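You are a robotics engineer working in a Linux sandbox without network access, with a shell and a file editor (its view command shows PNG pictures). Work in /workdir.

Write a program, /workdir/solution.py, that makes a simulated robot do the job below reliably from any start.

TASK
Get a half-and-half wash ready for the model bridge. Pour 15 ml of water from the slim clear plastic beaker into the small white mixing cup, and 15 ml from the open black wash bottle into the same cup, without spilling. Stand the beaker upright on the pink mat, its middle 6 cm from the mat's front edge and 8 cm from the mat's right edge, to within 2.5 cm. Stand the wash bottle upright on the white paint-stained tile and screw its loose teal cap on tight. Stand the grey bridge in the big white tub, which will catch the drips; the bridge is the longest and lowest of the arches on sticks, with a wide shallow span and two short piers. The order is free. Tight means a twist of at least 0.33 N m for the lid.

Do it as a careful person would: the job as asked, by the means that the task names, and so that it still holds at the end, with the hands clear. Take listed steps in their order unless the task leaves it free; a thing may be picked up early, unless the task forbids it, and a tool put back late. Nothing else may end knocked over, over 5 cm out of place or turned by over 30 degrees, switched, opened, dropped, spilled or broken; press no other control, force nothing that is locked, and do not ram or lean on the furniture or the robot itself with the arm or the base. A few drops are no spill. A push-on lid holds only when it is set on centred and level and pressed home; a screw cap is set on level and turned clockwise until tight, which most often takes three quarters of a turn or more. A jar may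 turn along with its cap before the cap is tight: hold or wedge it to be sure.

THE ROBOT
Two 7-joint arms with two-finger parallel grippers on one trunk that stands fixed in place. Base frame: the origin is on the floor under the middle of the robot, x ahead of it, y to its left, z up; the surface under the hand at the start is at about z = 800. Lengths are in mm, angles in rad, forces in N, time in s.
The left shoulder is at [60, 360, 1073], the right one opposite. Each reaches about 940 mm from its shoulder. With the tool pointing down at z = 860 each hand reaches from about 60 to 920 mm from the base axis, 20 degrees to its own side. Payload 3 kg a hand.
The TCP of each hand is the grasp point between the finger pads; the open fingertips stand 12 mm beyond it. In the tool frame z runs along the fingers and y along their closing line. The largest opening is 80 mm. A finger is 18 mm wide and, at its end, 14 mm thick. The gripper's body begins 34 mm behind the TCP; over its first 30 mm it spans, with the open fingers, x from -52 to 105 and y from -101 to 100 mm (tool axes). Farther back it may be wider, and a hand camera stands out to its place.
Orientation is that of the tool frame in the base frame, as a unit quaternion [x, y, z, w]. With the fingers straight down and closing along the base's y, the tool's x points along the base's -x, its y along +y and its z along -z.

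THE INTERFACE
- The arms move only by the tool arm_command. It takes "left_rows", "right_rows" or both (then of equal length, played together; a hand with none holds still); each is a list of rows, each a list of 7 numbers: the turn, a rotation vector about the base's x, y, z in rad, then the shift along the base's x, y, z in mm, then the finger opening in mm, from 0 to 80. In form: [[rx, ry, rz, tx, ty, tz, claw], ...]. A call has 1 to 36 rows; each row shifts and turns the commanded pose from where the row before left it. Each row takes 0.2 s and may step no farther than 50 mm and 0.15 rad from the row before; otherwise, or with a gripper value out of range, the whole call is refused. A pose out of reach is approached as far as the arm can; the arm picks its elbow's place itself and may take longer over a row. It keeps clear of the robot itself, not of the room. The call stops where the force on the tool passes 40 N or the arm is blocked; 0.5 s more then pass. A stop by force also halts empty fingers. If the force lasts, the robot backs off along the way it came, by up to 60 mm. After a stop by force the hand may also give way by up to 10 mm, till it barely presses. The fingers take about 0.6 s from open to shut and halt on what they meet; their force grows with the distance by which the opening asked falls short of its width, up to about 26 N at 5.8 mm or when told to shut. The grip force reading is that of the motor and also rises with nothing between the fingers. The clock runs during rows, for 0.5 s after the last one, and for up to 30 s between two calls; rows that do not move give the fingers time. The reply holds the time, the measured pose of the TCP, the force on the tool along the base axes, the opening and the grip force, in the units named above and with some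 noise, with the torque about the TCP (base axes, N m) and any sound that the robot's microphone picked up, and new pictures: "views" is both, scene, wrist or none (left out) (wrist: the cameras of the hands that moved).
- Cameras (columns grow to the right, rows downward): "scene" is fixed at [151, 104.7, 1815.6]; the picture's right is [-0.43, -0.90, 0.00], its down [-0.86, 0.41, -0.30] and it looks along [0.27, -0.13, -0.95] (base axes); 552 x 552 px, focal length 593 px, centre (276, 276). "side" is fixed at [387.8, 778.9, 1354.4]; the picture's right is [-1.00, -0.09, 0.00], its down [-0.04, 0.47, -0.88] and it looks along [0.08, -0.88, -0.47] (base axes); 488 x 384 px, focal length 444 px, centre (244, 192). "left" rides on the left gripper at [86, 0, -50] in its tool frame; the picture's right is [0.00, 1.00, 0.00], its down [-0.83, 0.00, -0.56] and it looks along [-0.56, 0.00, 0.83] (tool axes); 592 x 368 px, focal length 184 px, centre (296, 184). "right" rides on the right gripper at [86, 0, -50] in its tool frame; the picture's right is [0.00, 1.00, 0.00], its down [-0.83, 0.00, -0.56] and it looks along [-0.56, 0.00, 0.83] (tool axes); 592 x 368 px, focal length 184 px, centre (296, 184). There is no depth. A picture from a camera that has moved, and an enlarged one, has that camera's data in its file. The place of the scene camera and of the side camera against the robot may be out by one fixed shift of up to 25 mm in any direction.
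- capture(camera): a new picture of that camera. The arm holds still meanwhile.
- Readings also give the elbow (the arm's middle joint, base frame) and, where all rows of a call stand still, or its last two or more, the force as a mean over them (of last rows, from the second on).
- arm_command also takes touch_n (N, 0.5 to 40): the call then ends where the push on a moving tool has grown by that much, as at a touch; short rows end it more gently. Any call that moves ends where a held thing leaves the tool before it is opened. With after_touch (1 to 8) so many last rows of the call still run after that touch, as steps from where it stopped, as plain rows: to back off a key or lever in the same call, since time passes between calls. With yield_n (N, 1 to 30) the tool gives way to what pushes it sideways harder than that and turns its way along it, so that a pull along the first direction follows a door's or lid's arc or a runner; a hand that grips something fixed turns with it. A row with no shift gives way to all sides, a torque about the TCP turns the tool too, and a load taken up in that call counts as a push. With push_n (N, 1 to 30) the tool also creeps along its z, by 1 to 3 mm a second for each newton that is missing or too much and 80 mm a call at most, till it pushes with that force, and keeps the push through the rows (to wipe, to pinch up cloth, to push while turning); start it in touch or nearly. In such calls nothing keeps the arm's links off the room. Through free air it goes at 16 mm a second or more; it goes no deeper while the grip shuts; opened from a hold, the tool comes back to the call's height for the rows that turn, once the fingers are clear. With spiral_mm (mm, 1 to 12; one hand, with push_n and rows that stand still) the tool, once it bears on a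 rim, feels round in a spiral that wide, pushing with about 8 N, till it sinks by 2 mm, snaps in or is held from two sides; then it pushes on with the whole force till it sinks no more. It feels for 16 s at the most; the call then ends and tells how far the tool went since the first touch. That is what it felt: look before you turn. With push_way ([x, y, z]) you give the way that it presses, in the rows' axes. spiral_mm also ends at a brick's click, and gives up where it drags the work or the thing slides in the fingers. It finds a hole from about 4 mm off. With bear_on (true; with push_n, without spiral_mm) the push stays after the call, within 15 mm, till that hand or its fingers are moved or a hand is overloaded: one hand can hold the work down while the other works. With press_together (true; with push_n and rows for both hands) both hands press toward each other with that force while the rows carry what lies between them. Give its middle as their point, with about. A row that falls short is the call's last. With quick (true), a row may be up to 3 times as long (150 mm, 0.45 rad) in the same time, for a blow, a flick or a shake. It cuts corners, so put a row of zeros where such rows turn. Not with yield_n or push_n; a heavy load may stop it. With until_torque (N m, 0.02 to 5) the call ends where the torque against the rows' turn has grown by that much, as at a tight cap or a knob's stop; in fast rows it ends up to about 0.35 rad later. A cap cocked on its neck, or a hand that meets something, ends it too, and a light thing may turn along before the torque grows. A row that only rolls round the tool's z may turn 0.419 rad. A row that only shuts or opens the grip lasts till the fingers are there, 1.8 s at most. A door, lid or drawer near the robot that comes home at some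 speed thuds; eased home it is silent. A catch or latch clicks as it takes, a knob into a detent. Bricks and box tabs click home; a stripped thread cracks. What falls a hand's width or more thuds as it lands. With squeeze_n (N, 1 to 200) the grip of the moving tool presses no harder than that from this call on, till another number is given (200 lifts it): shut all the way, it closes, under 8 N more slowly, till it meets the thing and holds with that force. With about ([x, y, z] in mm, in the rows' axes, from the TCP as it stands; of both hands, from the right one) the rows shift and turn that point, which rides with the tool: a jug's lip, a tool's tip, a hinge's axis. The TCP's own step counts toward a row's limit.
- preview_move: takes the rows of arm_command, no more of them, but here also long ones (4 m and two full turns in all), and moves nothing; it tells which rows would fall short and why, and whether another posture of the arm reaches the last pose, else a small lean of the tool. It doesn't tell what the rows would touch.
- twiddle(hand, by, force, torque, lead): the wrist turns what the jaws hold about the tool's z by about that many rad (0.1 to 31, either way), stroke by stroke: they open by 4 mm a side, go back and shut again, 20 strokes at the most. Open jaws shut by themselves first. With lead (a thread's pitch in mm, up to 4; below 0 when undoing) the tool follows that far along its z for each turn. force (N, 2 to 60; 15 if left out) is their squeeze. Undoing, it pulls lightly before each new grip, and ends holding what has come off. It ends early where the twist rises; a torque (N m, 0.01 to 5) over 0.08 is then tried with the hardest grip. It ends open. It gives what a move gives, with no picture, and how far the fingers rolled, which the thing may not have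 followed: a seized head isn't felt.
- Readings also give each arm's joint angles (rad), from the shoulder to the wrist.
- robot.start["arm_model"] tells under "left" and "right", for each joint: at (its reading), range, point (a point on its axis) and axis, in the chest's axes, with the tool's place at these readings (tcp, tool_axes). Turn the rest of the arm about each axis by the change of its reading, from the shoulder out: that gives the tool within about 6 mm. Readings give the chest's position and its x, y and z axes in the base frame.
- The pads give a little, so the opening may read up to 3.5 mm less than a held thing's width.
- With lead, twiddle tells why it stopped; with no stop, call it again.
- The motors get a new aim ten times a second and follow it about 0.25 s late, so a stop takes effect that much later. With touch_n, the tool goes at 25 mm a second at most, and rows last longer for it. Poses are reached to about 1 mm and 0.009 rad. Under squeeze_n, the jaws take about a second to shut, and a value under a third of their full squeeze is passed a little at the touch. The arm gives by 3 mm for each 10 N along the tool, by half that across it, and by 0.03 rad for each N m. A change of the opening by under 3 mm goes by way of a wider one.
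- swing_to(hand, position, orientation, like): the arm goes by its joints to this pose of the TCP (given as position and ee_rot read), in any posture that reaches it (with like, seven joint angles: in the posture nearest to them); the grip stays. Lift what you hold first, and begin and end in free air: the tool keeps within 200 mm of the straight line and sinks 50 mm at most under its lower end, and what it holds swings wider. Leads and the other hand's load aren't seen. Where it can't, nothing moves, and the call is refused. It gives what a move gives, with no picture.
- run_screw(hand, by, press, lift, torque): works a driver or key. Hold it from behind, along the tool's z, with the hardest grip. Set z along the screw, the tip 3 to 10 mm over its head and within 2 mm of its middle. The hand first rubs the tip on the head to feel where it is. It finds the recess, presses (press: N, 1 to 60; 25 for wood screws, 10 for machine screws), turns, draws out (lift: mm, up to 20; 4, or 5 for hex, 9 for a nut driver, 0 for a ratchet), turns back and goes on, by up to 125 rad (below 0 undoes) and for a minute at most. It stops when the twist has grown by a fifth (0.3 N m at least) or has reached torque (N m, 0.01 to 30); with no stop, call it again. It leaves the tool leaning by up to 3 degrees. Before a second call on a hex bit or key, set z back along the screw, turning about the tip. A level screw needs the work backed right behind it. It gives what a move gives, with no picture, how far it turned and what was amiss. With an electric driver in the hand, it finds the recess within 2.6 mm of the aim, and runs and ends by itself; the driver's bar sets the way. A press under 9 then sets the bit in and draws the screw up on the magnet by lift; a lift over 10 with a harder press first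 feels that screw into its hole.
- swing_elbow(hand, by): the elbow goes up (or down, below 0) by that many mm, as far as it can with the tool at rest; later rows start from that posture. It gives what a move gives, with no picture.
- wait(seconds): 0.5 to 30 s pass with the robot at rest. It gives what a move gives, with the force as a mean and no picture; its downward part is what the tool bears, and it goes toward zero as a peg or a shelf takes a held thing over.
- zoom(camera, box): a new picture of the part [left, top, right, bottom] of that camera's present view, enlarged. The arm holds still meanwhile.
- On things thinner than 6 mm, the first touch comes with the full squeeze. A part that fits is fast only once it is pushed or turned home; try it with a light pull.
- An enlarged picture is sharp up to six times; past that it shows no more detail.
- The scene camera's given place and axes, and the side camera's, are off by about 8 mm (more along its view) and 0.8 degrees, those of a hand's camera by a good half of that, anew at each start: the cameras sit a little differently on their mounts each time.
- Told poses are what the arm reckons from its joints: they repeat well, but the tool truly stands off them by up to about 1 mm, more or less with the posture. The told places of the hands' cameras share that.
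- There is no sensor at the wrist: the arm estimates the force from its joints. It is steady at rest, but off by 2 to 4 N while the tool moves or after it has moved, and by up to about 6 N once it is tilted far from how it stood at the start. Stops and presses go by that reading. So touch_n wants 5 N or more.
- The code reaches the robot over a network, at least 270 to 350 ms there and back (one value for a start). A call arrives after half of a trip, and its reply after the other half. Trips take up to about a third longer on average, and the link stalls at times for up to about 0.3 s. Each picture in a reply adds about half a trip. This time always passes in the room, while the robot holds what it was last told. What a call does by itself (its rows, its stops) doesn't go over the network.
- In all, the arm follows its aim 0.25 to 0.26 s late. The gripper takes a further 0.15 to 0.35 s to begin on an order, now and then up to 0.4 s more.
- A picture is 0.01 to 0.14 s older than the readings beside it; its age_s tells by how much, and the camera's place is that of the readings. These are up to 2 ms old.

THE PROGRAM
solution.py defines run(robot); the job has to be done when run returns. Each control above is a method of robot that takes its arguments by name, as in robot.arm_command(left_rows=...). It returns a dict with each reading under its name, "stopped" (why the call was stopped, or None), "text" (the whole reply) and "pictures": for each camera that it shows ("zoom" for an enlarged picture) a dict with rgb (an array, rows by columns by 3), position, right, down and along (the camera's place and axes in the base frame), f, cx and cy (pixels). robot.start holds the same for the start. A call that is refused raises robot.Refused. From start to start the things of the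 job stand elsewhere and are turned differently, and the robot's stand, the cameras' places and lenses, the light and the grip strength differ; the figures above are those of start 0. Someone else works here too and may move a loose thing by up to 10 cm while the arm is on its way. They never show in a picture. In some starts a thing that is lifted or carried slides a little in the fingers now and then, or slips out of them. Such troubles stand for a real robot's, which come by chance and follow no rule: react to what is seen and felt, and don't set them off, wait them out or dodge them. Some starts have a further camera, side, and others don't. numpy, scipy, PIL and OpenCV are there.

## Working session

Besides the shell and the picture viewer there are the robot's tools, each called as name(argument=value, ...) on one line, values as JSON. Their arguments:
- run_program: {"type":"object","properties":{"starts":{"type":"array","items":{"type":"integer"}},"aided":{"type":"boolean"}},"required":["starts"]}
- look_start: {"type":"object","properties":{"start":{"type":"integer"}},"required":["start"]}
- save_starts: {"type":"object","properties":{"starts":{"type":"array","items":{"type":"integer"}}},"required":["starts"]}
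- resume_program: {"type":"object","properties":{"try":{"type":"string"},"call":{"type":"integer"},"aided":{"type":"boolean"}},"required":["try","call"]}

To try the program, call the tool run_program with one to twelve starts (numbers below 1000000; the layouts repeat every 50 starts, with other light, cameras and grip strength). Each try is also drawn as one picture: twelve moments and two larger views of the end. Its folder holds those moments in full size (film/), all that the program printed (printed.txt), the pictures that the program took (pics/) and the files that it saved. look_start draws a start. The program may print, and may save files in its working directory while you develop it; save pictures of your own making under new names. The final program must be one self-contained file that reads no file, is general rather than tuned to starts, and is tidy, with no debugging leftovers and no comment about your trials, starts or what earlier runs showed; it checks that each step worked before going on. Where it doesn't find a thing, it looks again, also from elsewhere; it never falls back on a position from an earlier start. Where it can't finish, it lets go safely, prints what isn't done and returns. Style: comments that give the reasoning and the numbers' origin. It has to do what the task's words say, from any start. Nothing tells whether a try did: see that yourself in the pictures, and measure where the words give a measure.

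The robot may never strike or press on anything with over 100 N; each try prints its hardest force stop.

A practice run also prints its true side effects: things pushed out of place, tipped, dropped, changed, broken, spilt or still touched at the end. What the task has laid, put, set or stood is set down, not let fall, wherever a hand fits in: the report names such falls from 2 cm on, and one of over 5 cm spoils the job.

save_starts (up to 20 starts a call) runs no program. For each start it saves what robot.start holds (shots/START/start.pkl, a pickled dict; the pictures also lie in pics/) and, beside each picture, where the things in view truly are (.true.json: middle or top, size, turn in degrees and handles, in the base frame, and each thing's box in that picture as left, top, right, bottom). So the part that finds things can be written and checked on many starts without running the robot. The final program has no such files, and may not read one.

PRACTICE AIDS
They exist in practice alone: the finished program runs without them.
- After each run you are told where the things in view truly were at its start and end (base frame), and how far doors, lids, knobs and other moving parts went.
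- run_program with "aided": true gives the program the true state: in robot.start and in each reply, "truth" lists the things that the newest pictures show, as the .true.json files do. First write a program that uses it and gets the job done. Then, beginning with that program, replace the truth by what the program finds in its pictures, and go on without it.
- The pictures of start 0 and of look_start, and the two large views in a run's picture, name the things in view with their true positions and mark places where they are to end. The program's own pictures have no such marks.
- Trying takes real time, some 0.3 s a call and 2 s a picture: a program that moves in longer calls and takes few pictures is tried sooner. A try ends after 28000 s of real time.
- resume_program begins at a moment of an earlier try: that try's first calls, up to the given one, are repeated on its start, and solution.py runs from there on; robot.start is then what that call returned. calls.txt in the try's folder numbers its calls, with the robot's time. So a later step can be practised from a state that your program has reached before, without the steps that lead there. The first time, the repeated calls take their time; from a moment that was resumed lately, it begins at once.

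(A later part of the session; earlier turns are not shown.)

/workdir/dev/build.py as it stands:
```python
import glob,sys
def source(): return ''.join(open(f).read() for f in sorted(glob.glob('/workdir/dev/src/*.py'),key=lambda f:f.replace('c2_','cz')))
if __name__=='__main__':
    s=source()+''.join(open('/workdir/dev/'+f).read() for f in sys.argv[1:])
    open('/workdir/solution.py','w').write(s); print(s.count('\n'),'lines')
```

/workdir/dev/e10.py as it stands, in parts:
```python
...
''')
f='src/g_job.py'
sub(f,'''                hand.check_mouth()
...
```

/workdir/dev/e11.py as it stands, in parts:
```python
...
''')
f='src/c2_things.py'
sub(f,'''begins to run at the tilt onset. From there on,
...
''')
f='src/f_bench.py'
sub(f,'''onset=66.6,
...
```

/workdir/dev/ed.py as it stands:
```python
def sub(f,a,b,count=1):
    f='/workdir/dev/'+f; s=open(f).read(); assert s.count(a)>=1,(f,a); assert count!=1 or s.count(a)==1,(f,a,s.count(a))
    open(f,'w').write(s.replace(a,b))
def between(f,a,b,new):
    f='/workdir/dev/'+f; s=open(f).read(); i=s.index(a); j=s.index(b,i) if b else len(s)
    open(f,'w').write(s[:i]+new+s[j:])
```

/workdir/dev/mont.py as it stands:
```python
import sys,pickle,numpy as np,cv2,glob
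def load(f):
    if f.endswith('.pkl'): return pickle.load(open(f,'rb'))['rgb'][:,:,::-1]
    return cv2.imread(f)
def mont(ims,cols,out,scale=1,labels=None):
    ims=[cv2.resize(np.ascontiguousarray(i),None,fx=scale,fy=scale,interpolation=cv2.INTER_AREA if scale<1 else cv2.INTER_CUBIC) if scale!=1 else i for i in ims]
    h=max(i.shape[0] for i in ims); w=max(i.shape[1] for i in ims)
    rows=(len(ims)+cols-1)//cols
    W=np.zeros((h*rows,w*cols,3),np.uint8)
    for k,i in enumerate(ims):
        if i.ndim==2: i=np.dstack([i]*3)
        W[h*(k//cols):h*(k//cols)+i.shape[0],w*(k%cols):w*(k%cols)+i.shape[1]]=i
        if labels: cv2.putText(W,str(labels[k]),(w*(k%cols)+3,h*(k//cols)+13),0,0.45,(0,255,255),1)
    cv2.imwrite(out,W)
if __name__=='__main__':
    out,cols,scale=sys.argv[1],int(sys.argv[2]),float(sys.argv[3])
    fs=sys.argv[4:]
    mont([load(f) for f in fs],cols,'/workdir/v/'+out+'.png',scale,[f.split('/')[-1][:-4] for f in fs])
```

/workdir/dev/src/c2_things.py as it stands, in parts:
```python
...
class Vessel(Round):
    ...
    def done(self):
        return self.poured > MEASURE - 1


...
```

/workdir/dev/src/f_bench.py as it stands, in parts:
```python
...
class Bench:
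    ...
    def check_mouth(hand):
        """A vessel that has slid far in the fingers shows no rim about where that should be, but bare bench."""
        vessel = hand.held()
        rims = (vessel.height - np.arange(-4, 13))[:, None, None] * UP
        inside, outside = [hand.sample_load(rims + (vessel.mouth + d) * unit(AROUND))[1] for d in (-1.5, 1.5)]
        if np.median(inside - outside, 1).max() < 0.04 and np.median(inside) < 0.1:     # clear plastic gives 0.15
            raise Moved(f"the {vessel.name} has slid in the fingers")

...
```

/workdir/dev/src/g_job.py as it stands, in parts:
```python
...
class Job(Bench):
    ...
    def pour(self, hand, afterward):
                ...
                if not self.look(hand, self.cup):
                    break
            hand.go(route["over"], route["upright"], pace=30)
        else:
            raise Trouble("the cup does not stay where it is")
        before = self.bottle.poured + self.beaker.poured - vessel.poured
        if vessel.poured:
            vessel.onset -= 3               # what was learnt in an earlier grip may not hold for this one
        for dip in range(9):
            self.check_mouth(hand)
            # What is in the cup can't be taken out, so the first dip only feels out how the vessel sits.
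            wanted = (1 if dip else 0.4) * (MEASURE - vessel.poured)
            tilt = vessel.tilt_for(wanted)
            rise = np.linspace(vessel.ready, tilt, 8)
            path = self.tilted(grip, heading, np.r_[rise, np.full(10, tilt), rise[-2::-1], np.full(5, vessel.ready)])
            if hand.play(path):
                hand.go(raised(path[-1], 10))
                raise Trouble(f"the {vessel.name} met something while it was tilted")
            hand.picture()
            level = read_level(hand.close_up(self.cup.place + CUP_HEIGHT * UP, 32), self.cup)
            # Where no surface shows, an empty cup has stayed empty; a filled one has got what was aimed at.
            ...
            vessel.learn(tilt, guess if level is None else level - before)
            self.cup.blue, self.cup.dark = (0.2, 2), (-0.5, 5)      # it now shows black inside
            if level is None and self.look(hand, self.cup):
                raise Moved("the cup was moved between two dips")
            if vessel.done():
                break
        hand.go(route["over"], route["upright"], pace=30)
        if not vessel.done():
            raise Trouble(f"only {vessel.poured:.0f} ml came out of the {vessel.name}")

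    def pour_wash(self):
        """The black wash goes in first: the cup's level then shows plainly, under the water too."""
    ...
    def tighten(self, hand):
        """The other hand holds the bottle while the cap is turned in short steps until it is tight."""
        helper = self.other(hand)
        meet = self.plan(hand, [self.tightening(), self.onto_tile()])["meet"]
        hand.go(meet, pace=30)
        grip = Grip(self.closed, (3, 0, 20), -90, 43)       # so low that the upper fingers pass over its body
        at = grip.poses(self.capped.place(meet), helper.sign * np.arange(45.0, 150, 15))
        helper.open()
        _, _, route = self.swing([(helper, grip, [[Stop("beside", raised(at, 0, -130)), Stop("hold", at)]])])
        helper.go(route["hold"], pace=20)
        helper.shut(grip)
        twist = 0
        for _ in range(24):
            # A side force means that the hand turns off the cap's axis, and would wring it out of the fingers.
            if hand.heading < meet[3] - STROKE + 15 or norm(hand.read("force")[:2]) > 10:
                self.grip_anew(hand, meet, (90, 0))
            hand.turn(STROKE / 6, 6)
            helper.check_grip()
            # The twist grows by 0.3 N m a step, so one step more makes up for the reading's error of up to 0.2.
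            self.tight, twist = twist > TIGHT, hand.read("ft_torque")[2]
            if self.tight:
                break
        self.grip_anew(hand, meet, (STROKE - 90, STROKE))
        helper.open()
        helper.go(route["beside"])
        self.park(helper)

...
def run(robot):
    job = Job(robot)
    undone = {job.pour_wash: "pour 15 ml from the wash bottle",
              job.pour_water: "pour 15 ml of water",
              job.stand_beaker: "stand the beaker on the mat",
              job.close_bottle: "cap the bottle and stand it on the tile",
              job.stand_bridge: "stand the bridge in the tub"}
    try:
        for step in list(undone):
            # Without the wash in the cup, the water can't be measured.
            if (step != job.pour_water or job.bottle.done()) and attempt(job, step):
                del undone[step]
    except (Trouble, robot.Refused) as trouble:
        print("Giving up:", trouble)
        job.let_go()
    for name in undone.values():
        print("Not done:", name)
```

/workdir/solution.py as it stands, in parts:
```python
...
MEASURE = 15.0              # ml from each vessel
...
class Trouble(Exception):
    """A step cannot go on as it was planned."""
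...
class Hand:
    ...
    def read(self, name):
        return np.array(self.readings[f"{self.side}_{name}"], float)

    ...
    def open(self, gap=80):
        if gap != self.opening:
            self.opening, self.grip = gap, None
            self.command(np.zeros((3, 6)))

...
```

resume_program(try="025_start177", call=33, aided=true)

```text
start 177: the program ran to its end; ended at 85 s after 6 calls; force stops 0; side effects: none; picture: runs/040_start177/film.png
truly, at the start (base frame, mm): water beaker middle [499.0, -345.0, 836.0], turned -55.0 degrees; mixing cup middle [377.0, -362.0, 821.0], turned 3.0 degrees; craft mat middle [850.0, 20.0, 792.0], turned -90.0 degrees; wash bottle middle [453.0, -97.0, 845.0], turned 5.0 degrees; palette tile middle [369.0, 11.0, 803.0], turned -18.0 degrees; low model bridge arch middle [821.0, 159.0, 810.0], turned -104.0 degrees; slop tub middle [448.0, 367.0, 840.0], turned 159.0 degrees; booth fan switch middle [756.0, 142.0, 1181.0], turned to -24.0 degrees (shut -24.0, open 24.0); booth light switch middle [770.0, 88.0, 1181.0], turned to 24.0 degrees (shut -24.0, open 24.0); flat paintbrush middle [705.0, -340.0, 806.0], turned 86.0 degrees; left-hand brick wing wall middle [645.0, -174.0, 806.0], turned -87.0 degrees; mixing cup middle [760.0, -390.0, 823.0], turned -70.0 degrees; right-hand brick wing wall middle [640.0, -104.0, 806.0], turned -93.0 degrees; left-hand brick wing wall middle [792.0, -188.0, 806.0], turned -92.0 degrees; lid middle [370.0, 170.0, 808.0], turned -90.0 degrees; right-hand stone wing wall middle [645.0, -32.0, 806.0], turned -88.0 degrees
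truly, at the end (base frame, mm): water beaker middle [499.0, -345.0, 836.0], turned -55.0 degrees; mixing cup middle [377.0, -362.0, 821.0], turned 3.0 degrees; craft mat middle [850.0, 20.0, 792.0], turned -90.0 degrees; wash bottle middle [452.0, -97.0, 845.0], turned 2.0 degrees; palette tile middle [369.0, 11.0, 803.0], turned -18.0 degrees; low model bridge arch middle [821.0, 159.0, 810.0], turned -104.0 degrees; slop tub middle [448.0, 367.0, 840.0], turned 159.0 degrees; sponge middle [595.0, 650.0, 816.0]
truly, parts that move: booth fan switch turns from -24 (shut) to 24 (open) degrees: -24 at the start, -24 to -24 on the way, -24 at the end; booth light switch turns from -24 (shut) to 24 (open) degrees: 24 at the start, 24 to 24 on the way, 24 at the end
the bottle has slipped in the fingers
```

```bash
cd /workdir/dev; head -8 ../runs/040_start177/log.txt | sed -E "s/q \[[^]]*\] //" | cut -c1-220
```

```text
25 _run/lift_off/go r 74.5 [454.6, -99.3, 889.9] F [-0.5, 0.1, 1.1] T -0.06 0.0 g 26.6 32.4 
26 _run/lift_off/lower r 75.8 [454.8, -99.4, 889.9] F [0.2, -1.5, 0.8] T -0.01 -0.18 g 26.6 33.1 stopped in row 2 (right hand): touch
27 _run/lift_off/open r 78.1 [454.5, -99.8, 889.9] F [-0.9, -0.4, 0.4] T -0.04 0.01 g 79.5 0.1 
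28 _run/recover/go r 80.1 [453.7, -99.7, 959.6] F [-0.1, -1.5, 0.1] T -0.02 -0.03 g 79.5 0.0 
    plan right ['home'] 2 0.1s [[120.0, 10.0]]
29 park/swing/swing r 82.7 [464.3, -451.1, 993.9] F [0.3, -1.0, 1.3] T -0.11 0.12 g 79.5 0.0 
30 park/swing/swing r 85.2 [250.4, -680.2, 1100.1] F [0.8, -1.3, -0.5] T -0.03 0.12 g 79.5 0.1 
```

```bash
cd /workdir/dev; python3 zl.py '03[56]*' 2>&1 | cut -c1-200 | tail -12; for d in ../runs/03[456]_*; do echo $(basename $d) $(grep -o "b[oe] [0-9.:]*" $d/printed.txt | tr '\n' ' '); done
```

```text
035_start206 45.3 36.9 r 24.8 24.5 -> 16.0 ml ['75.1:15.4'] ['50.9:5.0', '55.3:14.8']
035_start209 45.2 37.2 r 24.9 25.2 -> 15.8 ml ['76.4:15.4'] []
035_start210 45.3 37.7 r 25.1 24.6 -> 14.7 ml ['75.0:14.2'] ['50.9:6.0', '55.1:14.2']
035_start213 45.0 36.2 r 25.4 24.6 -> 17.3 ml ['75.4:16.4'] ['50.9:5.6', '55.1:13.5', '54.8:15.3']
035_start214 44.2 35.2 r 24.8 24.3 -> 17.0 ml ['75.2:16.3'] ['50.9:5.8', '55.1:11.9', '55.9:15.1']
036_start209 45.2 37.9 r 25.0 24.6 -> 14.1 ml ['76.1:15.7'] ['50.9:8.8', '53.8:12.1', '54.8:15.0']
034_start195 bo 71.2:5.4 bo 75.4:14.0 be 51.4:6.2 be 55.6:12.7 be 55.9:15.6
034_start198 bo 71.2:6.4 bo 75.4:8.4 bo 78.4:13.9 bo 78.1:14.4 be 51.4:0.4 be 58.8:14.4
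034_start200 bo 71.2:6.0 bo 75.4:15.0 be 51.4:7.1 be 55.3:16.8
034_start202 bo 71.2:6.0 bo 75.4:15.8 be 51.4:7.6 be 55.0:14.7
034_start204 bo 71.2:5.2 bo 75.5:15.0 be 51.4:6.6 be 55.5:17.1
034_start205 bo 71.2:6.8 bo 75.3:13.3 bo 75.2:15.1 be 51.4:8.1 be 54.8:14.3
034_start206 bo 71.2:7.4 bo 74.9:13.9 bo 74.5:14.4 be 51.4:6.9 be 55.4:18.1
034_start208 bo 71.2:5.8 bo 75.4:14.5 be 51.4:6.8 be 55.4:15.2
035_start206 bo 71.2:7.0 bo 75.1:15.4 be 50.9:5.0 be 55.3:14.8
035_start209 bo 71.2:3.5 bo 76.4:15.4
035_start210 bo 71.2:7.2 bo 75.0:14.2 be 50.9:6.0 be 55.1:14.2
035_start211 bo 71.2:5.6 bo 75.4:13.1 bo 75.5:16.1 be 50.9:10.1 be 53.1:15.1
035_start212 bo 71.2:5.4 bo 75.4:14.5 be 50.9:5.0 be 55.3:13.4 be 55.2:15.2
035_start213 bo 71.2:6.0 bo 75.4:16.4 be 50.9:5.6 be 55.1:13.5 be 54.8:15.3
035_start214 bo 71.2:5.4 bo 75.4:13.5 bo 75.2:16.3 be 50.9:5.8 be 55.1:11.9 be 55.9:15.1
035_start215 bo 71.2:6.8 bo 75.3:15.0 be 50.9:6.8 be 54.9:12.7 be 55.3:16.8
036_start177 bo 71.2:6.8 bo 75.3:14.7 be 50.9:2.9 be 56.5:16.7
036_start181 bo 71.2:6.8 bo 75.3:15.0 be 50.9:3.7 be 56.0:12.9 be 56.1:16.8
036_start209 bo 71.2:4.1 bo 76.1:15.7 be 50.9:8.8 be 53.8:12.1 be 54.8:15.0
```

```bash
cd /workdir/dev; python3 - <<'E'
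from ed import *
F='src/f_bench.py'; G='src/g_job.py'
sub(G,'''        for dip in range(9):
            self.check_mouth(hand)
            # What is in the cup can't be taken out, so the first dip only feels out how the vessel sits.
            wanted = (1 if dip else 0.4) * (MEASURE - vessel.poured)
''','''        # What is in the cup can't be taken out: the first dip feels out how the vessel sits, and top-ups aim short.
        for share in (0.4, 1, *[0.7] * 7):
            self.check_mouth(hand)
            wanted = share * (MEASURE - vessel.poured)
''')
sub('src/c2_things.py','''        return self.poured > MEASURE - 1
''','''        return self.poured > MEASURE - 1.4      # the smallest top-up gives about twice that
''')
E
python3 build.py; awk 'length>120{print FILENAME": "FNR": "length}' ../solution.py; grep -n -i "trial\|run [0-9]\|start [0-9]\|earlier\|debug\|truth\|open(\"\|pickle" ../solution.py; python3 - <<'E'
import ast,collections,re
s=open('/workdir/solution.py').read(); t=ast.parse(s)
c=collections.Counter(re.findall(r'[A-Za-z_]\w*',s))
for n in ast.walk(t):
    if isinstance(n,(ast.FunctionDef,ast.ClassDef)) and c[n.name]<2: print('unused',n.name)
    if isinstance(n,ast.FunctionDef):
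        st={x.id for x in ast.walk(n) if isinstance(x,ast.Name) and isinstance(x.ctx,ast.Store)}|{a.arg for a in n.args.args}
        ld={x.id for x in ast.walk(n) if isinstance(x,ast.Name) and isinstance(x.ctx,ast.Load)}
        if st-ld-{'_','self'}: print(n.name,st-ld-{'_','self'})
for n in t.body:
    if isinstance(n,ast.Assign):
        for x in ast.walk(n.targets[0]):
            if isinstance(x,ast.Name) and c[x.id]<2: print('unused',x.id)
    if isinstance(n,(ast.Import,ast.ImportFrom)):
        for a in n.names:
            if c[a.asname or a.name]<2: print('unused',a.name)
print(re.findall(r'\n\n\n\n+.*',s))
E
```

```text
1658 lines
1300:            vessel.onset -= 3               # what was learnt in an earlier grip may not hold for this one
outline {'yaws'}
['\n\n\n\nclass Tile(Flat):']
```

```bash
cd /workdir/dev; python3 - <<'E'
from ed import *
G='src/g_job.py'
s=open('src/c2_things.py').read(); open('src/c2_things.py','w').write(s[1:])
sub(G,'''            raise Trouble(f"only {vessel.poured:.0f} ml came out of the {vessel.name}")
''','''            raise Trouble(f"only {vessel.poured:.0f} ml came out of the {vessel.name}")
        print(f"The cup shows {vessel.poured:.1f} ml from the {vessel.name}.")
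''')
sub(G,'''            if self.tight:
                break
        self.grip_anew''','''            if self.tight:
                print(f"The cap is tight at {twist:.2f} N m.")
                break
        self.grip_anew''')
sub(G,'''    except (Trouble, robot.Refused) as trouble:
        print("Giving up:", trouble)
''','''    except Exception as trouble:            # whatever it is, no hand may be left holding something
        print("Giving up:", repr(trouble))
''')
E
python3 build.py; python3 -c "
import re;s=open('/workdir/solution.py').read();print(re.findall(r'\n\n\n\n+.*',s));exec(s)"; cp ../solution.py final_v1.py
```

```text
1659 lines
[]
```

run_program(starts=[216,217,218,219,220,221,222,223,224,225])

```text
start 216: the program ran to its end; ended at 419 s after 185 calls; force stops 0; side effects: none; picture: runs/041_start216/film.png
truly, at the start (base frame, mm): water beaker middle [320.0, -275.0, 836.0], turned 173.0 degrees; mixing cup middle [511.0, -197.0, 821.0], turned -69.0 degrees; craft mat middle [850.0, 20.0, 792.0], turned -90.0 degrees; wash bottle middle [340.0, -186.0, 845.0], turned -163.0 degrees; palette tile middle [402.0, -76.0, 803.0], turned -155.0 degrees; low model bridge arch middle [821.0, 159.0, 810.0], turned -104.0 degrees; slop tub middle [402.0, 315.0, 840.0], turned -90.0 degrees; booth fan switch middle [756.0, 142.0, 1181.0], turned to -24.0 degrees (shut -24.0, open 24.0); booth light switch middle [770.0, 88.0, 1181.0], turned to 24.0 degrees (shut -24.0, open 24.0); flat paintbrush middle [705.0, -340.0, 806.0], turned 86.0 degrees; lid middle [370.0, 170.0, 808.0], turned -90.0 degrees; right-hand stone wing wall middle [645.0, -32.0, 806.0], turned -88.0 degrees; left-hand brick wing wall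 middle [782.0, 324.0, 811.0], turned -121.0 degrees; mixing cup middle [760.0, -390.0, 823.0], turned -70.0 degrees; left-hand brick wing wall middle [645.0, -174.0, 806.0], turned -87.0 degrees; left-hand stone wing wall middle [737.0, 385.0, 811.0], turned -85.0 degrees
truly, at the end (base frame, mm): water beaker middle [610.0, -370.0, 838.0], turned 23.0 degrees; mixing cup middle [511.0, -197.0, 821.0], turned -69.0 degrees; craft mat middle [850.0, 20.0, 792.0], turned -90.0 degrees; wash bottle middle [403.0, -77.0, 852.0], turned -60.0 degrees; palette tile middle [402.0, -76.0, 803.0], turned -155.0 degrees; low model bridge arch middle [392.0, 272.0, 860.0], turned 30.0 degrees; slop tub middle [402.0, 315.0, 840.0], turned -90.0 degrees; sponge middle [595.0, 650.0, 816.0]
truly, parts that move: booth fan switch turns from -24 (shut) to 24 (open) degrees: -24 at the start, -24 to -24 on the way, -24 at the end; booth light switch turns from -24 (shut) to 24 (open) degrees: 24 at the start, 24 to 24 on the way, 24 at the end; airbrush trigger slides from 0 (shut) to 4 (open) mm: -0 at the start, -0 to -0 on the way, -0 at the end
The cup shows 14.2 ml from the bottle.
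The cup shows 16.0 ml from the beaker.
The cap is tight at 0.82 N m.

start 217: the program ran to its end; ended at 431 s after 183 calls; force stops 0; side effects: none; picture: runs/041_start217/film.png
truly, at the start (base frame, mm): water beaker middle [322.0, -517.0, 836.0], turned -70.0 degrees; mixing cup middle [268.0, -126.0, 821.0], turned 132.0 degrees; craft mat middle [750.0, 20.0, 792.0], turned -90.0 degrees; wash bottle middle [371.0, -55.0, 845.0], turned -26.0 degrees; palette tile middle [250.0, 23.0, 803.0], turned -133.0 degrees; low model bridge arch middle [721.0, 159.0, 810.0], turned -104.0 degrees; slop tub middle [348.0, 453.0, 840.0], turned -151.0 degrees; booth fan switch middle [656.0, 142.0, 1181.0], turned to -24.0 degrees (shut -24.0, open 24.0); booth light switch middle [670.0, 88.0, 1181.0], turned to 24.0 degrees (shut -24.0, open 24.0); lid middle [270.0, 170.0, 808.0], turned -90.0 degrees; right-hand stone wing wall middle [545.0, -32.0, 806.0], turned -88.0 degrees; left-hand brick wing wall middle [545.0, -174.0, 806.0], turned -87.0 degrees; flat paintbrush middle [605.0, -340.0, 806.0], turned 86.0 degrees; right-hand brick wing wall middle [540.0, -105.0, 806.0], turned -93.0 degrees; left-hand brick wing wall middle [682.0, 323.0, 811.0], turned -121.0 degrees; left-hand stone wing wall middle [637.0, 385.0, 811.0], turned -85.0 degrees
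truly, at the end (base frame, mm): water beaker middle [511.0, -368.0, 838.0], turned -130.0 degrees; mixing cup middle [268.0, -126.0, 821.0], turned 132.0 degrees; craft mat middle [750.0, 20.0, 792.0], turned -90.0 degrees; wash bottle middle [254.0, 22.0, 852.0], turned -15.0 degrees; palette tile middle [250.0, 23.0, 803.0], turned -133.0 degrees; low model bridge arch middle [351.0, 412.0, 860.0], turned 45.0 degrees; slop tub middle [348.0, 453.0, 840.0], turned -151.0 degrees; sponge middle [495.0, 650.0, 816.0]; small spray bottle middle [520.0, 850.0, 912.0], turned 180.0 degrees; airbrush middle [573.0, 550.0, 842.0], turned -90.0 degrees
truly, parts that move: booth fan switch turns from -24 (shut) to 24 (open) degrees: -24 at the start, -24 to -24 on the way, -24 at the end; booth light switch turns from -24 (shut) to 24 (open) degrees: 24 at the start, 24 to 24 on the way, 24 at the end; airbrush trigger slides from 0 (shut) to 4 (open) mm: -0 at the start, -0 to -0 on the way, -0 at the end
The cup shows 15.4 ml from the bottle.
The cup shows 15.4 ml from the beaker.
The cap is tight at 0.59 N m.

start 218: the program ran to its end; ended at 590 s after 248 calls; force stops 0; side effects: none; picture: runs/041_start218/film.png
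truly, at the start (base frame, mm): water beaker middle [385.0, -204.0, 836.0], turned -20.0 degrees; mixing cup middle [310.0, -180.0, 821.0], turned 175.0 degrees; craft mat middle [850.0, 20.0, 792.0], turned -90.0 degrees; wash bottle middle [472.0, -68.0, 845.0], turned 157.0 degrees; palette tile middle [366.0, -43.0, 803.0], turned -165.0 degrees; low model bridge arch middle [821.0, 159.0, 810.0], turned -104.0 degrees; slop tub middle [452.0, 386.0, 840.0], turned -143.0 degrees; booth fan switch middle [756.0, 142.0, 1181.0], turned to -24.0 degrees (shut -24.0, open 24.0); booth light switch middle [770.0, 88.0, 1181.0], turned to 24.0 degrees (shut -24.0, open 24.0); lid middle [370.0, 170.0, 808.0], turned -90.0 degrees; left-hand brick wing wall middle [645.0, -174.0, 806.0], turned -87.0 degrees; airbrush trigger middle [667.0, 550.0, 893.0], slid to -0.0 (shut 0.0, open 4.0); left-hand stone wing wall middle [737.0, 385.0, 811.0], turned -85.0 degrees; left-hand brick wing wall middle [782.0, 323.0, 811.0], turned -121.0 degrees; right-hand brick wing wall middle [640.0, -105.0, 806.0], turned -93.0 degrees
truly, at the end (base frame, mm): water beaker middle [609.0, -367.0, 838.0], turned -47.0 degrees; mixing cup middle [310.0, -180.0, 821.0], turned 175.0 degrees; craft mat middle [850.0, 20.0, 792.0], turned -90.0 degrees; wash bottle middle [366.0, -44.0, 852.0], turned -61.0 degrees; palette tile middle [366.0, -43.0, 803.0], turned -165.0 degrees; low model bridge arch middle [487.0, 350.0, 859.0], turned 89.0 degrees; slop tub middle [452.0, 386.0, 840.0], turned -143.0 degrees; sponge middle [595.0, 650.0, 816.0]
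truly, parts that move: booth fan switch turns from -24 (shut) to 24 (open) degrees: -24 at the start, -24 to -24 on the way, -24 at the end; booth light switch turns from -24 (shut) to 24 (open) degrees: 24 at the start, 24 to 24 on the way, 24 at the end; airbrush trigger slides from 0 (shut) to 4 (open) mm: -0 at the start, -0 to -0 on the way, -0 at the end; small spray bottle trigger turns from 0 (shut) to 20 (open) degrees: -0 at the start, -0 to -0 on the way, -0 at the end
The cup shows 16.2 ml from the bottle.
The cup shows 15.0 ml from the beaker.
Trouble: the cap has slid in the fingers
The cap is tight at 0.52 N m.
Trouble: the bridge has slipped out of the fingers

start 219: the program ran to its end; ended at 409 s after 183 calls; force stops 0; side effects: none; picture: runs/041_start219/film.png
truly, at the start (base frame, mm): water beaker middle [346.0, -550.0, 836.0], turned 179.0 degrees; mixing cup middle [276.0, -268.0, 821.0], turned -120.0 degrees; craft mat middle [800.0, -30.0, 792.0], turned -90.0 degrees; wash bottle middle [435.0, 43.0, 845.0], turned 174.0 degrees; palette tile middle [325.0, -133.0, 803.0], turned -60.0 degrees; low model bridge arch middle [771.0, 109.0, 810.0], turned -104.0 degrees; slop tub middle [429.0, 341.0, 840.0], turned -138.0 degrees; booth fan switch middle [706.0, 92.0, 1181.0], turned to -24.0 degrees (shut -24.0, open 24.0); booth light switch middle [720.0, 38.0, 1181.0], turned to 24.0 degrees (shut -24.0, open 24.0); flat paintbrush middle [655.0, -390.0, 806.0], turned 86.0 degrees; left-hand brick wing wall middle [732.0, 274.0, 811.0], turned -121.0 degrees; left-hand stone wing wall middle [687.0, 335.0, 811.0], turned -85.0 degrees; mixing cup middle [710.0, -440.0, 823.0], turned -70.0 degrees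; left-hand brick wing wall middle [595.0, -224.0, 806.0], turned -87.0 degrees; stone tunnel portal middle [878.0, 205.0, 833.0], turned -92.0 degrees; right-hand stone wing wall middle [595.0, -82.0, 806.0], turned -88.0 degrees
truly, at the end (base frame, mm): water beaker middle [562.0, -419.0, 838.0], turned 28.0 degrees; mixing cup middle [276.0, -268.0, 821.0], turned -120.0 degrees; craft mat middle [800.0, -30.0, 792.0], turned -90.0 degrees; wash bottle middle [327.0, -133.0, 852.0], turned 158.0 degrees; palette tile middle [325.0, -133.0, 803.0], turned -60.0 degrees; low model bridge arch middle [452.0, 303.0, 860.0], turned 74.0 degrees; slop tub middle [429.0, 341.0, 840.0], turned -138.0 degrees; small spray bottle middle [570.0, 800.0, 912.0], turned -180.0 degrees; sponge middle [545.0, 600.0, 816.0]
truly, parts that move: booth fan switch turns from -24 (shut) to 24 (open) degrees: -24 at the start, -24 to -24 on the way, -24 at the end; booth light switch turns from -24 (shut) to 24 (open) degrees: 24 at the start, 24 to 24 on the way, 24 at the end; airbrush trigger slides from 0 (shut) to 4 (open) mm: -0 at the start, -0 to -0 on the way, -0 at the end; small spray bottle trigger turns from 0 (shut) to 20 (open) degrees: -0 at the start, -0 to -0 on the way, -0 at the end
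The cup shows 15.2 ml from the bottle.
The cup shows 16.2 ml from the beaker.
The cap is tight at 0.79 N m.

start 220: the program ran to its end; ended at 414 s after 182 calls; force stops 0; side effects: none; picture: runs/041_start220/film.png
truly, at the start (base frame, mm): water beaker middle [550.0, -268.0, 836.0], turned 74.0 degrees; mixing cup middle [455.0, -257.0, 821.0], turned 90.0 degrees; craft mat middle [900.0, 70.0, 792.0], turned -90.0 degrees; wash bottle middle [540.0, -123.0, 845.0], turned 140.0 degrees; palette tile middle [432.0, 0.0, 803.0], turned 92.0 degrees; low model bridge arch middle [872.0, 209.0, 810.0], turned -104.0 degrees; slop tub middle [527.0, 409.0, 840.0], turned 108.0 degrees; booth fan switch middle [806.0, 192.0, 1181.0], turned to -24.0 degrees (shut -24.0, open 24.0); booth light switch middle [820.0, 138.0, 1181.0], turned to 24.0 degrees (shut -24.0, open 24.0); flat paintbrush middle [755.0, -290.0, 806.0], turned 86.0 degrees; left-hand brick wing wall middle [695.0, -124.0, 806.0], turned -87.0 degrees; mixing cup middle [810.0, -340.0, 823.0], turned -70.0 degrees; right-hand brick wing wall middle [690.0, -55.0, 806.0], turned -93.0 degrees; lid middle [420.0, 220.0, 808.0], turned -90.0 degrees; right-hand stone wing wall middle [695.0, 18.0, 806.0], turned -88.0 degrees; left-hand brick wing wall middle [842.0, -138.0, 806.0], turned -92.0 degrees
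truly, at the end (base frame, mm): water beaker middle [662.0, -317.0, 838.0], turned 29.0 degrees; mixing cup middle [455.0, -257.0, 821.0], turned 90.0 degrees; craft mat middle [900.0, 70.0, 792.0], turned -90.0 degrees; wash bottle middle [433.0, 1.0, 852.0], turned -166.0 degrees; palette tile middle [432.0, 0.0, 803.0], turned 92.0 degrees; low model bridge arch middle [513.0, 453.0, 860.0], turned -121.0 degrees; slop tub middle [527.0, 409.0, 840.0], turned 108.0 degrees
truly, parts that move: booth fan switch turns from -24 (shut) to 24 (open) degrees: -24 at the start, -24 to -24 on the way, -24 at the end; booth light switch turns from -24 (shut) to 24 (open) degrees: 24 at the start, 24 to 24 on the way, 24 at the end; airbrush trigger slides from 0 (shut) to 4 (open) mm: -0 at the start, -0 to -0 on the way, -0 at the end; top bench drawer unit drawer slides from 0 (shut) to 475 (open) mm: 0 at the start, 0 to 0 on the way, 0 at the end
The cup shows 14.5 ml from the bottle.
The cup shows 13.7 ml from the beaker.
The cap is tight at 0.69 N m.

start 221: the program ran to its end; ended at 406 s after 179 calls; force stops 0; side effects: none; picture: runs/041_start221/film.png
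truly, at the start (base frame, mm): water beaker middle [505.0, -286.0, 836.0], turned 101.0 degrees; mixing cup middle [420.0, -295.0, 821.0], turned 179.0 degrees; craft mat middle [850.0, -30.0, 792.0], turned -90.0 degrees; wash bottle middle [341.0, -164.0, 845.0], turned -51.0 degrees; palette tile middle [484.0, 135.0, 803.0], turned -83.0 degrees; low model bridge arch middle [821.0, 109.0, 810.0], turned -104.0 degrees; slop tub middle [439.0, 301.0, 840.0], turned 99.0 degrees; booth fan switch middle [756.0, 92.0, 1181.0], turned to -24.0 degrees (shut -24.0, open 24.0); booth light switch middle [770.0, 38.0, 1181.0], turned to 24.0 degrees (shut -24.0, open 24.0); left-hand brick wing wall middle [782.0, 273.0, 811.0], turned -121.0 degrees; right-hand stone wing wall middle [645.0, -82.0, 806.0], turned -88.0 degrees; flat paintbrush middle [705.0, -390.0, 806.0], turned 86.0 degrees; left-hand stone wing wall middle [737.0, 335.0, 811.0], turned -85.0 degrees; left-hand brick wing wall middle [645.0, -224.0, 806.0], turned -87.0 degrees; mixing cup middle [760.0, -440.0, 823.0], turned -70.0 degrees; lid middle [370.0, 120.0, 808.0], turned -90.0 degrees
truly, at the end (base frame, mm): water beaker middle [610.0, -419.0, 838.0], turned 27.0 degrees; mixing cup middle [420.0, -295.0, 821.0], turned 179.0 degrees; craft mat middle [850.0, -30.0, 792.0], turned -90.0 degrees; wash bottle middle [485.0, 135.0, 852.0], turned 32.0 degrees; palette tile middle [484.0, 135.0, 803.0], turned -83.0 degrees; low model bridge arch middle [404.0, 335.0, 859.0], turned -90.0 degrees; slop tub middle [438.0, 301.0, 840.0], turned 98.0 degrees; small spray bottle middle [620.0, 800.0, 912.0], turned 180.0 degrees
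truly, parts that move: booth fan switch turns from -24 (shut) to 24 (open) degrees: -24 at the start, -24 to -24 on the way, -24 at the end; booth light switch turns from -24 (shut) to 24 (open) degrees: 24 at the start, 24 to 24 on the way, 24 at the end; airbrush trigger slides from 0 (shut) to 4 (open) mm: -0 at the start, -0 to -0 on the way, -0 at the end; small spray bottle trigger turns from 0 (shut) to 20 (open) degrees: -0 at the start, -0 to -0 on the way, -0 at the end
The cup shows 14.5 ml from the bottle.
The cup shows 13.7 ml from the beaker.
The cap is tight at 0.43 N m.

start 222: the program ran to its end; ended at 420 s after 179 calls; force stops 0; side effects: none; picture: runs/041_start222/film.png
truly, at the start (base frame, mm): water beaker middle [327.0, -455.0, 836.0], turned -43.0 degrees; mixing cup middle [512.0, -201.0, 821.0], turned 110.0 degrees; craft mat middle [850.0, 20.0, 792.0], turned -90.0 degrees; wash bottle middle [396.0, -127.0, 845.0], turned -90.0 degrees; palette tile middle [359.0, 74.0, 803.0], turned 153.0 degrees; low model bridge arch middle [821.0, 159.0, 810.0], turned -104.0 degrees; slop tub middle [446.0, 451.0, 840.0], turned -1.0 degrees; booth fan switch middle [756.0, 142.0, 1181.0], turned to -24.0 degrees (shut -24.0, open 24.0); booth light switch middle [770.0, 88.0, 1181.0], turned to 24.0 degrees (shut -24.0, open 24.0); lid middle [370.0, 170.0, 808.0], turned -90.0 degrees; flat paintbrush middle [705.0, -340.0, 806.0], turned 86.0 degrees; right-hand stone wing wall middle [645.0, -32.0, 806.0], turned -88.0 degrees; left-hand brick wing wall middle [645.0, -174.0, 806.0], turned -87.0 degrees; mixing cup middle [760.0, -390.0, 823.0], turned -70.0 degrees; left-hand brick wing wall middle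 [782.0, 324.0, 811.0], turned -121.0 degrees; right-hand brick wing wall middle [640.0, -104.0, 806.0], turned -93.0 degrees
truly, at the end (base frame, mm): water beaker middle [611.0, -371.0, 838.0], turned -132.0 degrees; mixing cup middle [512.0, -201.0, 821.0], turned 110.0 degrees; craft mat middle [850.0, 20.0, 792.0], turned -90.0 degrees; wash bottle middle [359.0, 75.0, 852.0], turned 45.0 degrees; palette tile middle [359.0, 74.0, 803.0], turned 153.0 degrees; low model bridge arch middle [481.0, 436.0, 860.0], turned 107.0 degrees; slop tub middle [445.0, 453.0, 840.0], turned 1.0 degrees; sponge middle [595.0, 650.0, 816.0]
truly, parts that move: booth fan switch turns from -24 (shut) to 24 (open) degrees: -24 at the start, -24 to -24 on the way, -24 at the end; booth light switch turns from -24 (shut) to 24 (open) degrees: 24 at the start, 24 to 24 on the way, 24 at the end; airbrush trigger slides from 0 (shut) to 4 (open) mm: -0 at the start, -0 to -0 on the way, -0 at the end
The cup shows 15.2 ml from the bottle.
The cup shows 15.6 ml from the beaker.
The cap is tight at 0.16 N m.

start 223: the program ran to its end; ended at 403 s after 185 calls; force stops 0; side effects: none; picture: runs/041_start223/film.png
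truly, at the start (base frame, mm): water beaker middle [352.0, -256.0, 836.0], turned -28.0 degrees; mixing cup middle [444.0, -118.0, 821.0], turned 45.0 degrees; craft mat middle [800.0, 20.0, 792.0], turned -90.0 degrees; wash bottle middle [408.0, 119.0, 845.0], turned 86.0 degrees; palette tile middle [316.0, -48.0, 803.0], turned -40.0 degrees; low model bridge arch middle [771.0, 159.0, 810.0], turned -104.0 degrees; slop tub middle [411.0, 345.0, 840.0], turned -80.0 degrees; booth fan switch middle [706.0, 142.0, 1181.0], turned to -24.0 degrees (shut -24.0, open 24.0); booth light switch middle [720.0, 88.0, 1181.0], turned to 24.0 degrees (shut -24.0, open 24.0); left-hand brick wing wall middle [595.0, -174.0, 806.0], turned -87.0 degrees; left-hand stone wing wall middle [687.0, 385.0, 811.0], turned -85.0 degrees; right-hand brick wing wall middle [590.0, -105.0, 806.0], turned -93.0 degrees; left-hand brick wing wall middle [732.0, 323.0, 811.0], turned -121.0 degrees; airbrush trigger middle [617.0, 550.0, 893.0], slid to -0.0 (shut 0.0, open 4.0); flat paintbrush middle [655.0, -340.0, 806.0], turned 86.0 degrees; left-hand brick wing wall middle [742.0, -188.0, 806.0], turned -92.0 degrees
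truly, at the end (base frame, mm): water beaker middle [560.0, -369.0, 838.0], turned -118.0 degrees; mixing cup middle [444.0, -118.0, 821.0], turned 45.0 degrees; craft mat middle [800.0, 20.0, 792.0], turned -90.0 degrees; wash bottle middle [317.0, -46.0, 852.0], turned 43.0 degrees; palette tile middle [316.0, -48.0, 803.0], turned -40.0 degrees; low model bridge arch middle [424.0, 304.0, 860.0], turned 61.0 degrees; slop tub middle [411.0, 344.0, 840.0], turned -80.0 degrees; small spray bottle trigger middle [601.0, 850.0, 980.0], turned to -0.0 degrees (shut 0.0, open 20.0); sponge middle [545.0, 650.0, 816.0]; small spray bottle middle [570.0, 850.0, 912.0], turned 180.0 degrees
truly, parts that move: booth fan switch turns from -24 (shut) to 24 (open) degrees: -24 at the start, -24 to -24 on the way, -24 at the end; booth light switch turns from -24 (shut) to 24 (open) degrees: 24 at the start, 24 to 24 on the way, 24 at the end; airbrush trigger slides from 0 (shut) to 4 (open) mm: -0 at the start, -0 to -0 on the way, -0 at the end; small spray bottle trigger turns from 0 (shut) to 20 (open) degrees: -0 at the start, -0 to -0 on the way, -0 at the end
The cup shows 15.9 ml from the bottle.
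The cup shows 14.9 ml from the beaker.
The cap is tight at 0.43 N m.

start 224: the program ran to its end; ended at 491 s after 219 calls; force stops 0; side effects: spilled 6 ml or g; something was spilt; picture: runs/041_start224/film.png
truly, at the start (base frame, mm): water beaker middle [427.0, -159.0, 836.0], turned -6.0 degrees; mixing cup middle [425.0, -33.0, 821.0], turned -152.0 degrees; craft mat middle [850.0, 20.0, 792.0], turned -90.0 degrees; wash bottle middle [348.0, 33.0, 845.0], turned -106.0 degrees; palette tile middle [471.0, 125.0, 803.0], turned -79.0 degrees; low model bridge arch middle [821.0, 159.0, 810.0], turned -104.0 degrees; slop tub middle [477.0, 392.0, 840.0], turned -145.0 degrees; booth fan switch middle [756.0, 142.0, 1181.0], turned to -24.0 degrees (shut -24.0, open 24.0); booth light switch middle [770.0, 88.0, 1181.0], turned to 24.0 degrees (shut -24.0, open 24.0); left-hand brick wing wall middle [645.0, -174.0, 806.0], turned -87.0 degrees; right-hand brick wing wall middle [640.0, -105.0, 806.0], turned -93.0 degrees; lid middle [370.0, 170.0, 808.0], turned -90.0 degrees; flat paintbrush middle [705.0, -340.0, 806.0], turned 86.0 degrees; right-hand stone wing wall middle [645.0, -32.0, 806.0], turned -88.0 degrees; airbrush trigger middle [667.0, 550.0, 893.0], slid to -0.0 (shut 0.0, open 4.0); left-hand stone wing wall middle [737.0, 385.0, 811.0], turned -85.0 degrees
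truly, at the end (base frame, mm): water beaker middle [612.0, -369.0, 838.0], turned -83.0 degrees; mixing cup middle [425.0, -33.0, 821.0], turned -152.0 degrees; craft mat middle [850.0, 20.0, 792.0], turned -90.0 degrees; wash bottle middle [470.0, 123.0, 852.0], turned -21.0 degrees; palette tile middle [471.0, 125.0, 803.0], turned -79.0 degrees; low model bridge arch middle [515.0, 372.0, 860.0], turned 104.0 degrees; slop tub middle [477.0, 392.0, 840.0], turned -145.0 degrees; sponge middle [595.0, 650.0, 816.0]
truly, parts that move: booth fan switch turns from -24 (shut) to 24 (open) degrees: -24 at the start, -24 to -24 on the way, -24 at the end; booth light switch turns from -24 (shut) to 24 (open) degrees: 24 at the start, 24 to 24 on the way, 24 at the end; airbrush trigger slides from 0 (shut) to 4 (open) mm: -0 at the start, -0 to -0 on the way, -0 at the end
The cup shows 15.2 ml from the bottle.
Trouble: the beaker has slipped out of the fingers
The cup shows 16.5 ml from the beaker.
The cap is tight at 0.23 N m.

start 225: the program ran to its end; ended at 243 s after 100 calls; force stops 0; side effects: none; picture: runs/041_start225/film.png
truly, at the start (base frame, mm): water beaker middle [476.0, -136.0, 836.0], turned -32.0 degrees; mixing cup middle [397.0, -230.0, 821.0], turned 28.0 degrees; craft mat middle [900.0, 70.0, 792.0], turned -90.0 degrees; wash bottle middle [459.0, -2.0, 845.0], turned -131.0 degrees; palette tile middle [472.0, 131.0, 803.0], turned -175.0 degrees; low model bridge arch middle [872.0, 209.0, 810.0], turned -104.0 degrees; slop tub middle [398.0, 362.0, 840.0], turned -161.0 degrees; booth fan switch middle [806.0, 192.0, 1181.0], turned to -24.0 degrees (shut -24.0, open 24.0); booth light switch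 middle [820.0, 138.0, 1181.0], turned to 24.0 degrees (shut -24.0, open 24.0); airbrush trigger middle [717.0, 600.0, 893.0], slid to -0.0 (shut 0.0, open 4.0); left-hand stone wing wall middle [787.0, 435.0, 811.0], turned -85.0 degrees; lid middle [420.0, 220.0, 808.0], turned -90.0 degrees; left-hand brick wing wall middle [832.0, 373.0, 811.0], turned -121.0 degrees; left-hand brick wing wall middle [695.0, -124.0, 806.0], turned -87.0 degrees; airbrush middle [723.0, 600.0, 842.0], turned -90.0 degrees; right-hand brick wing wall middle [690.0, -55.0, 806.0], turned -93.0 degrees
truly, at the end (base frame, mm): water beaker middle [659.0, -319.0, 838.0], turned 163.0 degrees; mixing cup middle [397.0, -230.0, 821.0], turned 28.0 degrees; craft mat middle [900.0, 70.0, 792.0], turned -90.0 degrees; wash bottle middle [543.0, -241.0, 845.0], turned 153.0 degrees; palette tile middle [472.0, 131.0, 803.0], turned -175.0 degrees; low model bridge arch middle [872.0, 209.0, 810.0], turned -104.0 degrees; slop tub middle [398.0, 362.0, 840.0], turned -161.0 degrees; lid middle [606.0, -227.0, 810.0], turned -47.0 degrees; left-hand brick wing wall middle [695.0, -124.0, 806.0], turned -87.0 degrees; flat paintbrush middle [755.0, -290.0, 806.0], turned 86.0 degrees; right-hand brick wing wall middle [690.0, -55.0, 806.0], turned -93.0 degrees; mixing cup middle [810.0, -340.0, 823.0], turned -70.0 degrees; left-hand brick wing wall middle [842.0, -138.0, 806.0], turned -92.0 degrees; right-hand stone wing wall middle [695.0, 18.0, 806.0], turned -88.0 degrees; right-hand stone wing wall middle [840.0, -73.0, 806.0], turned -87.0 degrees; rinse jar middle [860.0, -470.0, 842.0], turned -90.0 degrees
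truly, parts that move: booth fan switch turns from -24 (shut) to 24 (open) degrees: -24 at the start, -24 to -24 on the way, -24 at the end; booth light switch turns from -24 (shut) to 24 (open) degrees: 24 at the start, 24 to 24 on the way, 24 at the end; airbrush trigger slides from 0 (shut) to 4 (open) mm: -0 at the start, -0 to -0 on the way, -0 at the end
The cup shows 14.5 ml from the bottle.
The cup shows 14.3 ml from the beaker.
Trouble: the left hand did not get where it was sent
Giving up: Trouble("the left hand has no clear way to its stop 'above'")
Not done: cap the bottle and stand it on the tile
Not done: stand the bridge in the tub
```

```bash
cd /workdir/runs; for r in 222 224 221 223; do echo $r; awk '{printf "%s%s ", $1, substr($4,1,1)}' 041_start$r/calls.txt | grep -o " 9[0-9].*" | cut -c1-560; done; awk '{printf "%s%s(%d) ", $1, substr($4,1,1),$2}' 041_start224/calls.txt | cut -c380-760; echo; awk '{printf "%s%s(%d) ", $1, substr($4,1,1),$2}' 041_start225/calls.txt | cut -c600-; ls 041_start224/pics | grep png | tr '\n' ' '; ls 041_start224
```

```text
222
 90a 91a 92a 93a 94c 95a 96a 97a 98a 99a 100a 101a 102a 103a 104c 105a 106s 107a 108a 109a 110a 111a 112a 113a 114a 115a 116a 117c 118a 119c 120a 121a 122a 123a 124a 125a 126c 127a 128c 129a 130a 131a 132a 133s 134a 135c 136a 137a 138a 139a 140c 141s 142s 143s 144a 145c 146s 147a 148a 149c 150a 151c 152a 153a 154a 155a 156a 157a 158a 159c 160a 161s 162a 163a 164c 165a 166c 167a 168a 169a 170a 171c 172a 173c 174a 175a 176a 177a 178c 179s 
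224
 90a 91c 92a 93a 94a 95c 96a 97a 98a 99c 100a 101c 102a 103c 104z 105a 106c 107z 108a 109c 110z 111a 112c 113z 114a 115c 116z 117a 118a 119a 120a 121a 122a 123c 124s 125s 126a 127a 128c 129a 130c 131a 132a 133a 134a 135c 136a 137a 138a 139a 140a 141a 142a 143a 144a 145c 146a 147s 148a 149a 150a 151a 152a 153a 154a 155a 156a 157a 158c 159a 160c 161a 162a 163a 164a 165a 166c 167a 168c 169a 170a 171a 172a 173s 174a 175c 176a 177a 178a 179a 180c 181s 182s 183s 184a 185c 186s 187a 188a 189c 190a 191c 192a 193a 194a 195a 196a 197a 198a 199c 200a 201s 202a 203a
221
 90a 91a 92a 93c 94a 95a 96a 97a 98a 99a 100a 101a 102a 103c 104a 105s 106a 107a 108a 109a 110a 111a 112a 113a 114a 115a 116c 117a 118c 119a 120a 121a 122a 123a 124a 125c 126a 127c 128a 129a 130a 131a 132s 133s 134a 135c 136a 137a 138a 139a 140c 141s 142s 143s 144a 145c 146s 147a 148a 149c 150a 151c 152a 153a 154a 155a 156a 157a 158a 159c 160a 161s 162a 163a 164c 165a 166c 167a 168a 169a 170a 171c 172a 173c 174a 175a 176a 177a 178c 179s 
223
 90c 91a 92a 93a 94a 95c 96a 97a 98a 99a 100a 101a 102a 103a 104c 105a 106s 107a 108a 109a 110a 111a 112a 113a 114a 115a 116a 117c 118a 119c 120a 121a 122a 123a 124a 125a 126a 127a 128a 129a 130c 131a 132c 133a 134a 135a 136a 137s 138s 139a 140c 141a 142a 143a 144a 145c 146s 147s 148s 149s 150a 151c 152s 153a 154a 155c 156a 157c 158a 159a 160a 161a 162a 163a 164a 165c 166a 167s 168a 169a 170c 171a 172c 173a 174a 175a 176a 177c 178a 179c 180a 181a 182a 183a 184c 185s 
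50a(112) 51a(114) 52a(116) 53s(118) 54s(120) 55s(126) 56a(128) 57c(129) 58a(130) 59c(131) 60a(133) 61a(135) 62a(137) 63c(137) 64a(140) 65a(142) 66s(145) 67s(148) 68a(149) 69c(150) 70a(153) 71c(154) 72a(159) 73c(159) 74a(163) 75c(163) 76s(166) 77s(169) 78a(171) 79c(171) 80a(175) 81c(175) 82a(181) 83c(181) 84a(185) 85c(185) 86s(188) 87s(198) 88a(201) 89c(201) 90a(203) 91c(203) 92a

4c(177) 75z(177) 76a(180) 77a(182) 78a(185) 79a(192) 80a(194) 81a(196) 82c(196) 83s(200) 84s(207) 85a(209) 86a(210) 87c(211) 88a(213) 89c(213) 90a(216) 91a(218) 92a(221) 93a(225) 94a(226) 95a(228) 96a(233) 97a(237) 98a(239) 99a(241) 100a(243) 
000_left.png 000_right.png 000_scene.png 000_side.png 002_left.png 005_right.png 008_left.png 011_left.png 014_left.png 016_left.png 021_right.png 024_right.png 027_right.png 029_right.png 036_right.png 039_right.png 044_right.png 049_right.png 052_right.png 055_right.png 056_zoom.png 059_right.png 060_zoom.png 075_right.png 077_right.png 082_right.png 089_left.png 092_left.png 095_left.png 097_left.png 102_right.png 104_right.png 107_right.png 109_right.png 114_right.png 116_right.png 121_right.png 125_right.png 127_right.png 130_right.png 131_zoom.png 133_right.png 134_zoom.png 137_right.png 138_zoom.png 140_right.png 141_zoom.png 144_right.png 145_zoom.png 153_right.png 159_left.png 161_left.png 166_left.png 178_left.png 192_left.png 194_left.png 201_left.png 203_left.png 211_left.png 216_left.png 222_left.png 227_left.png 229_left.png 237_left.png 243_left.png 245_left.png 250_left.png 253_left.png 258_left.png calls.txt
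film
film.png
pics
printed.txt
solution.py
```

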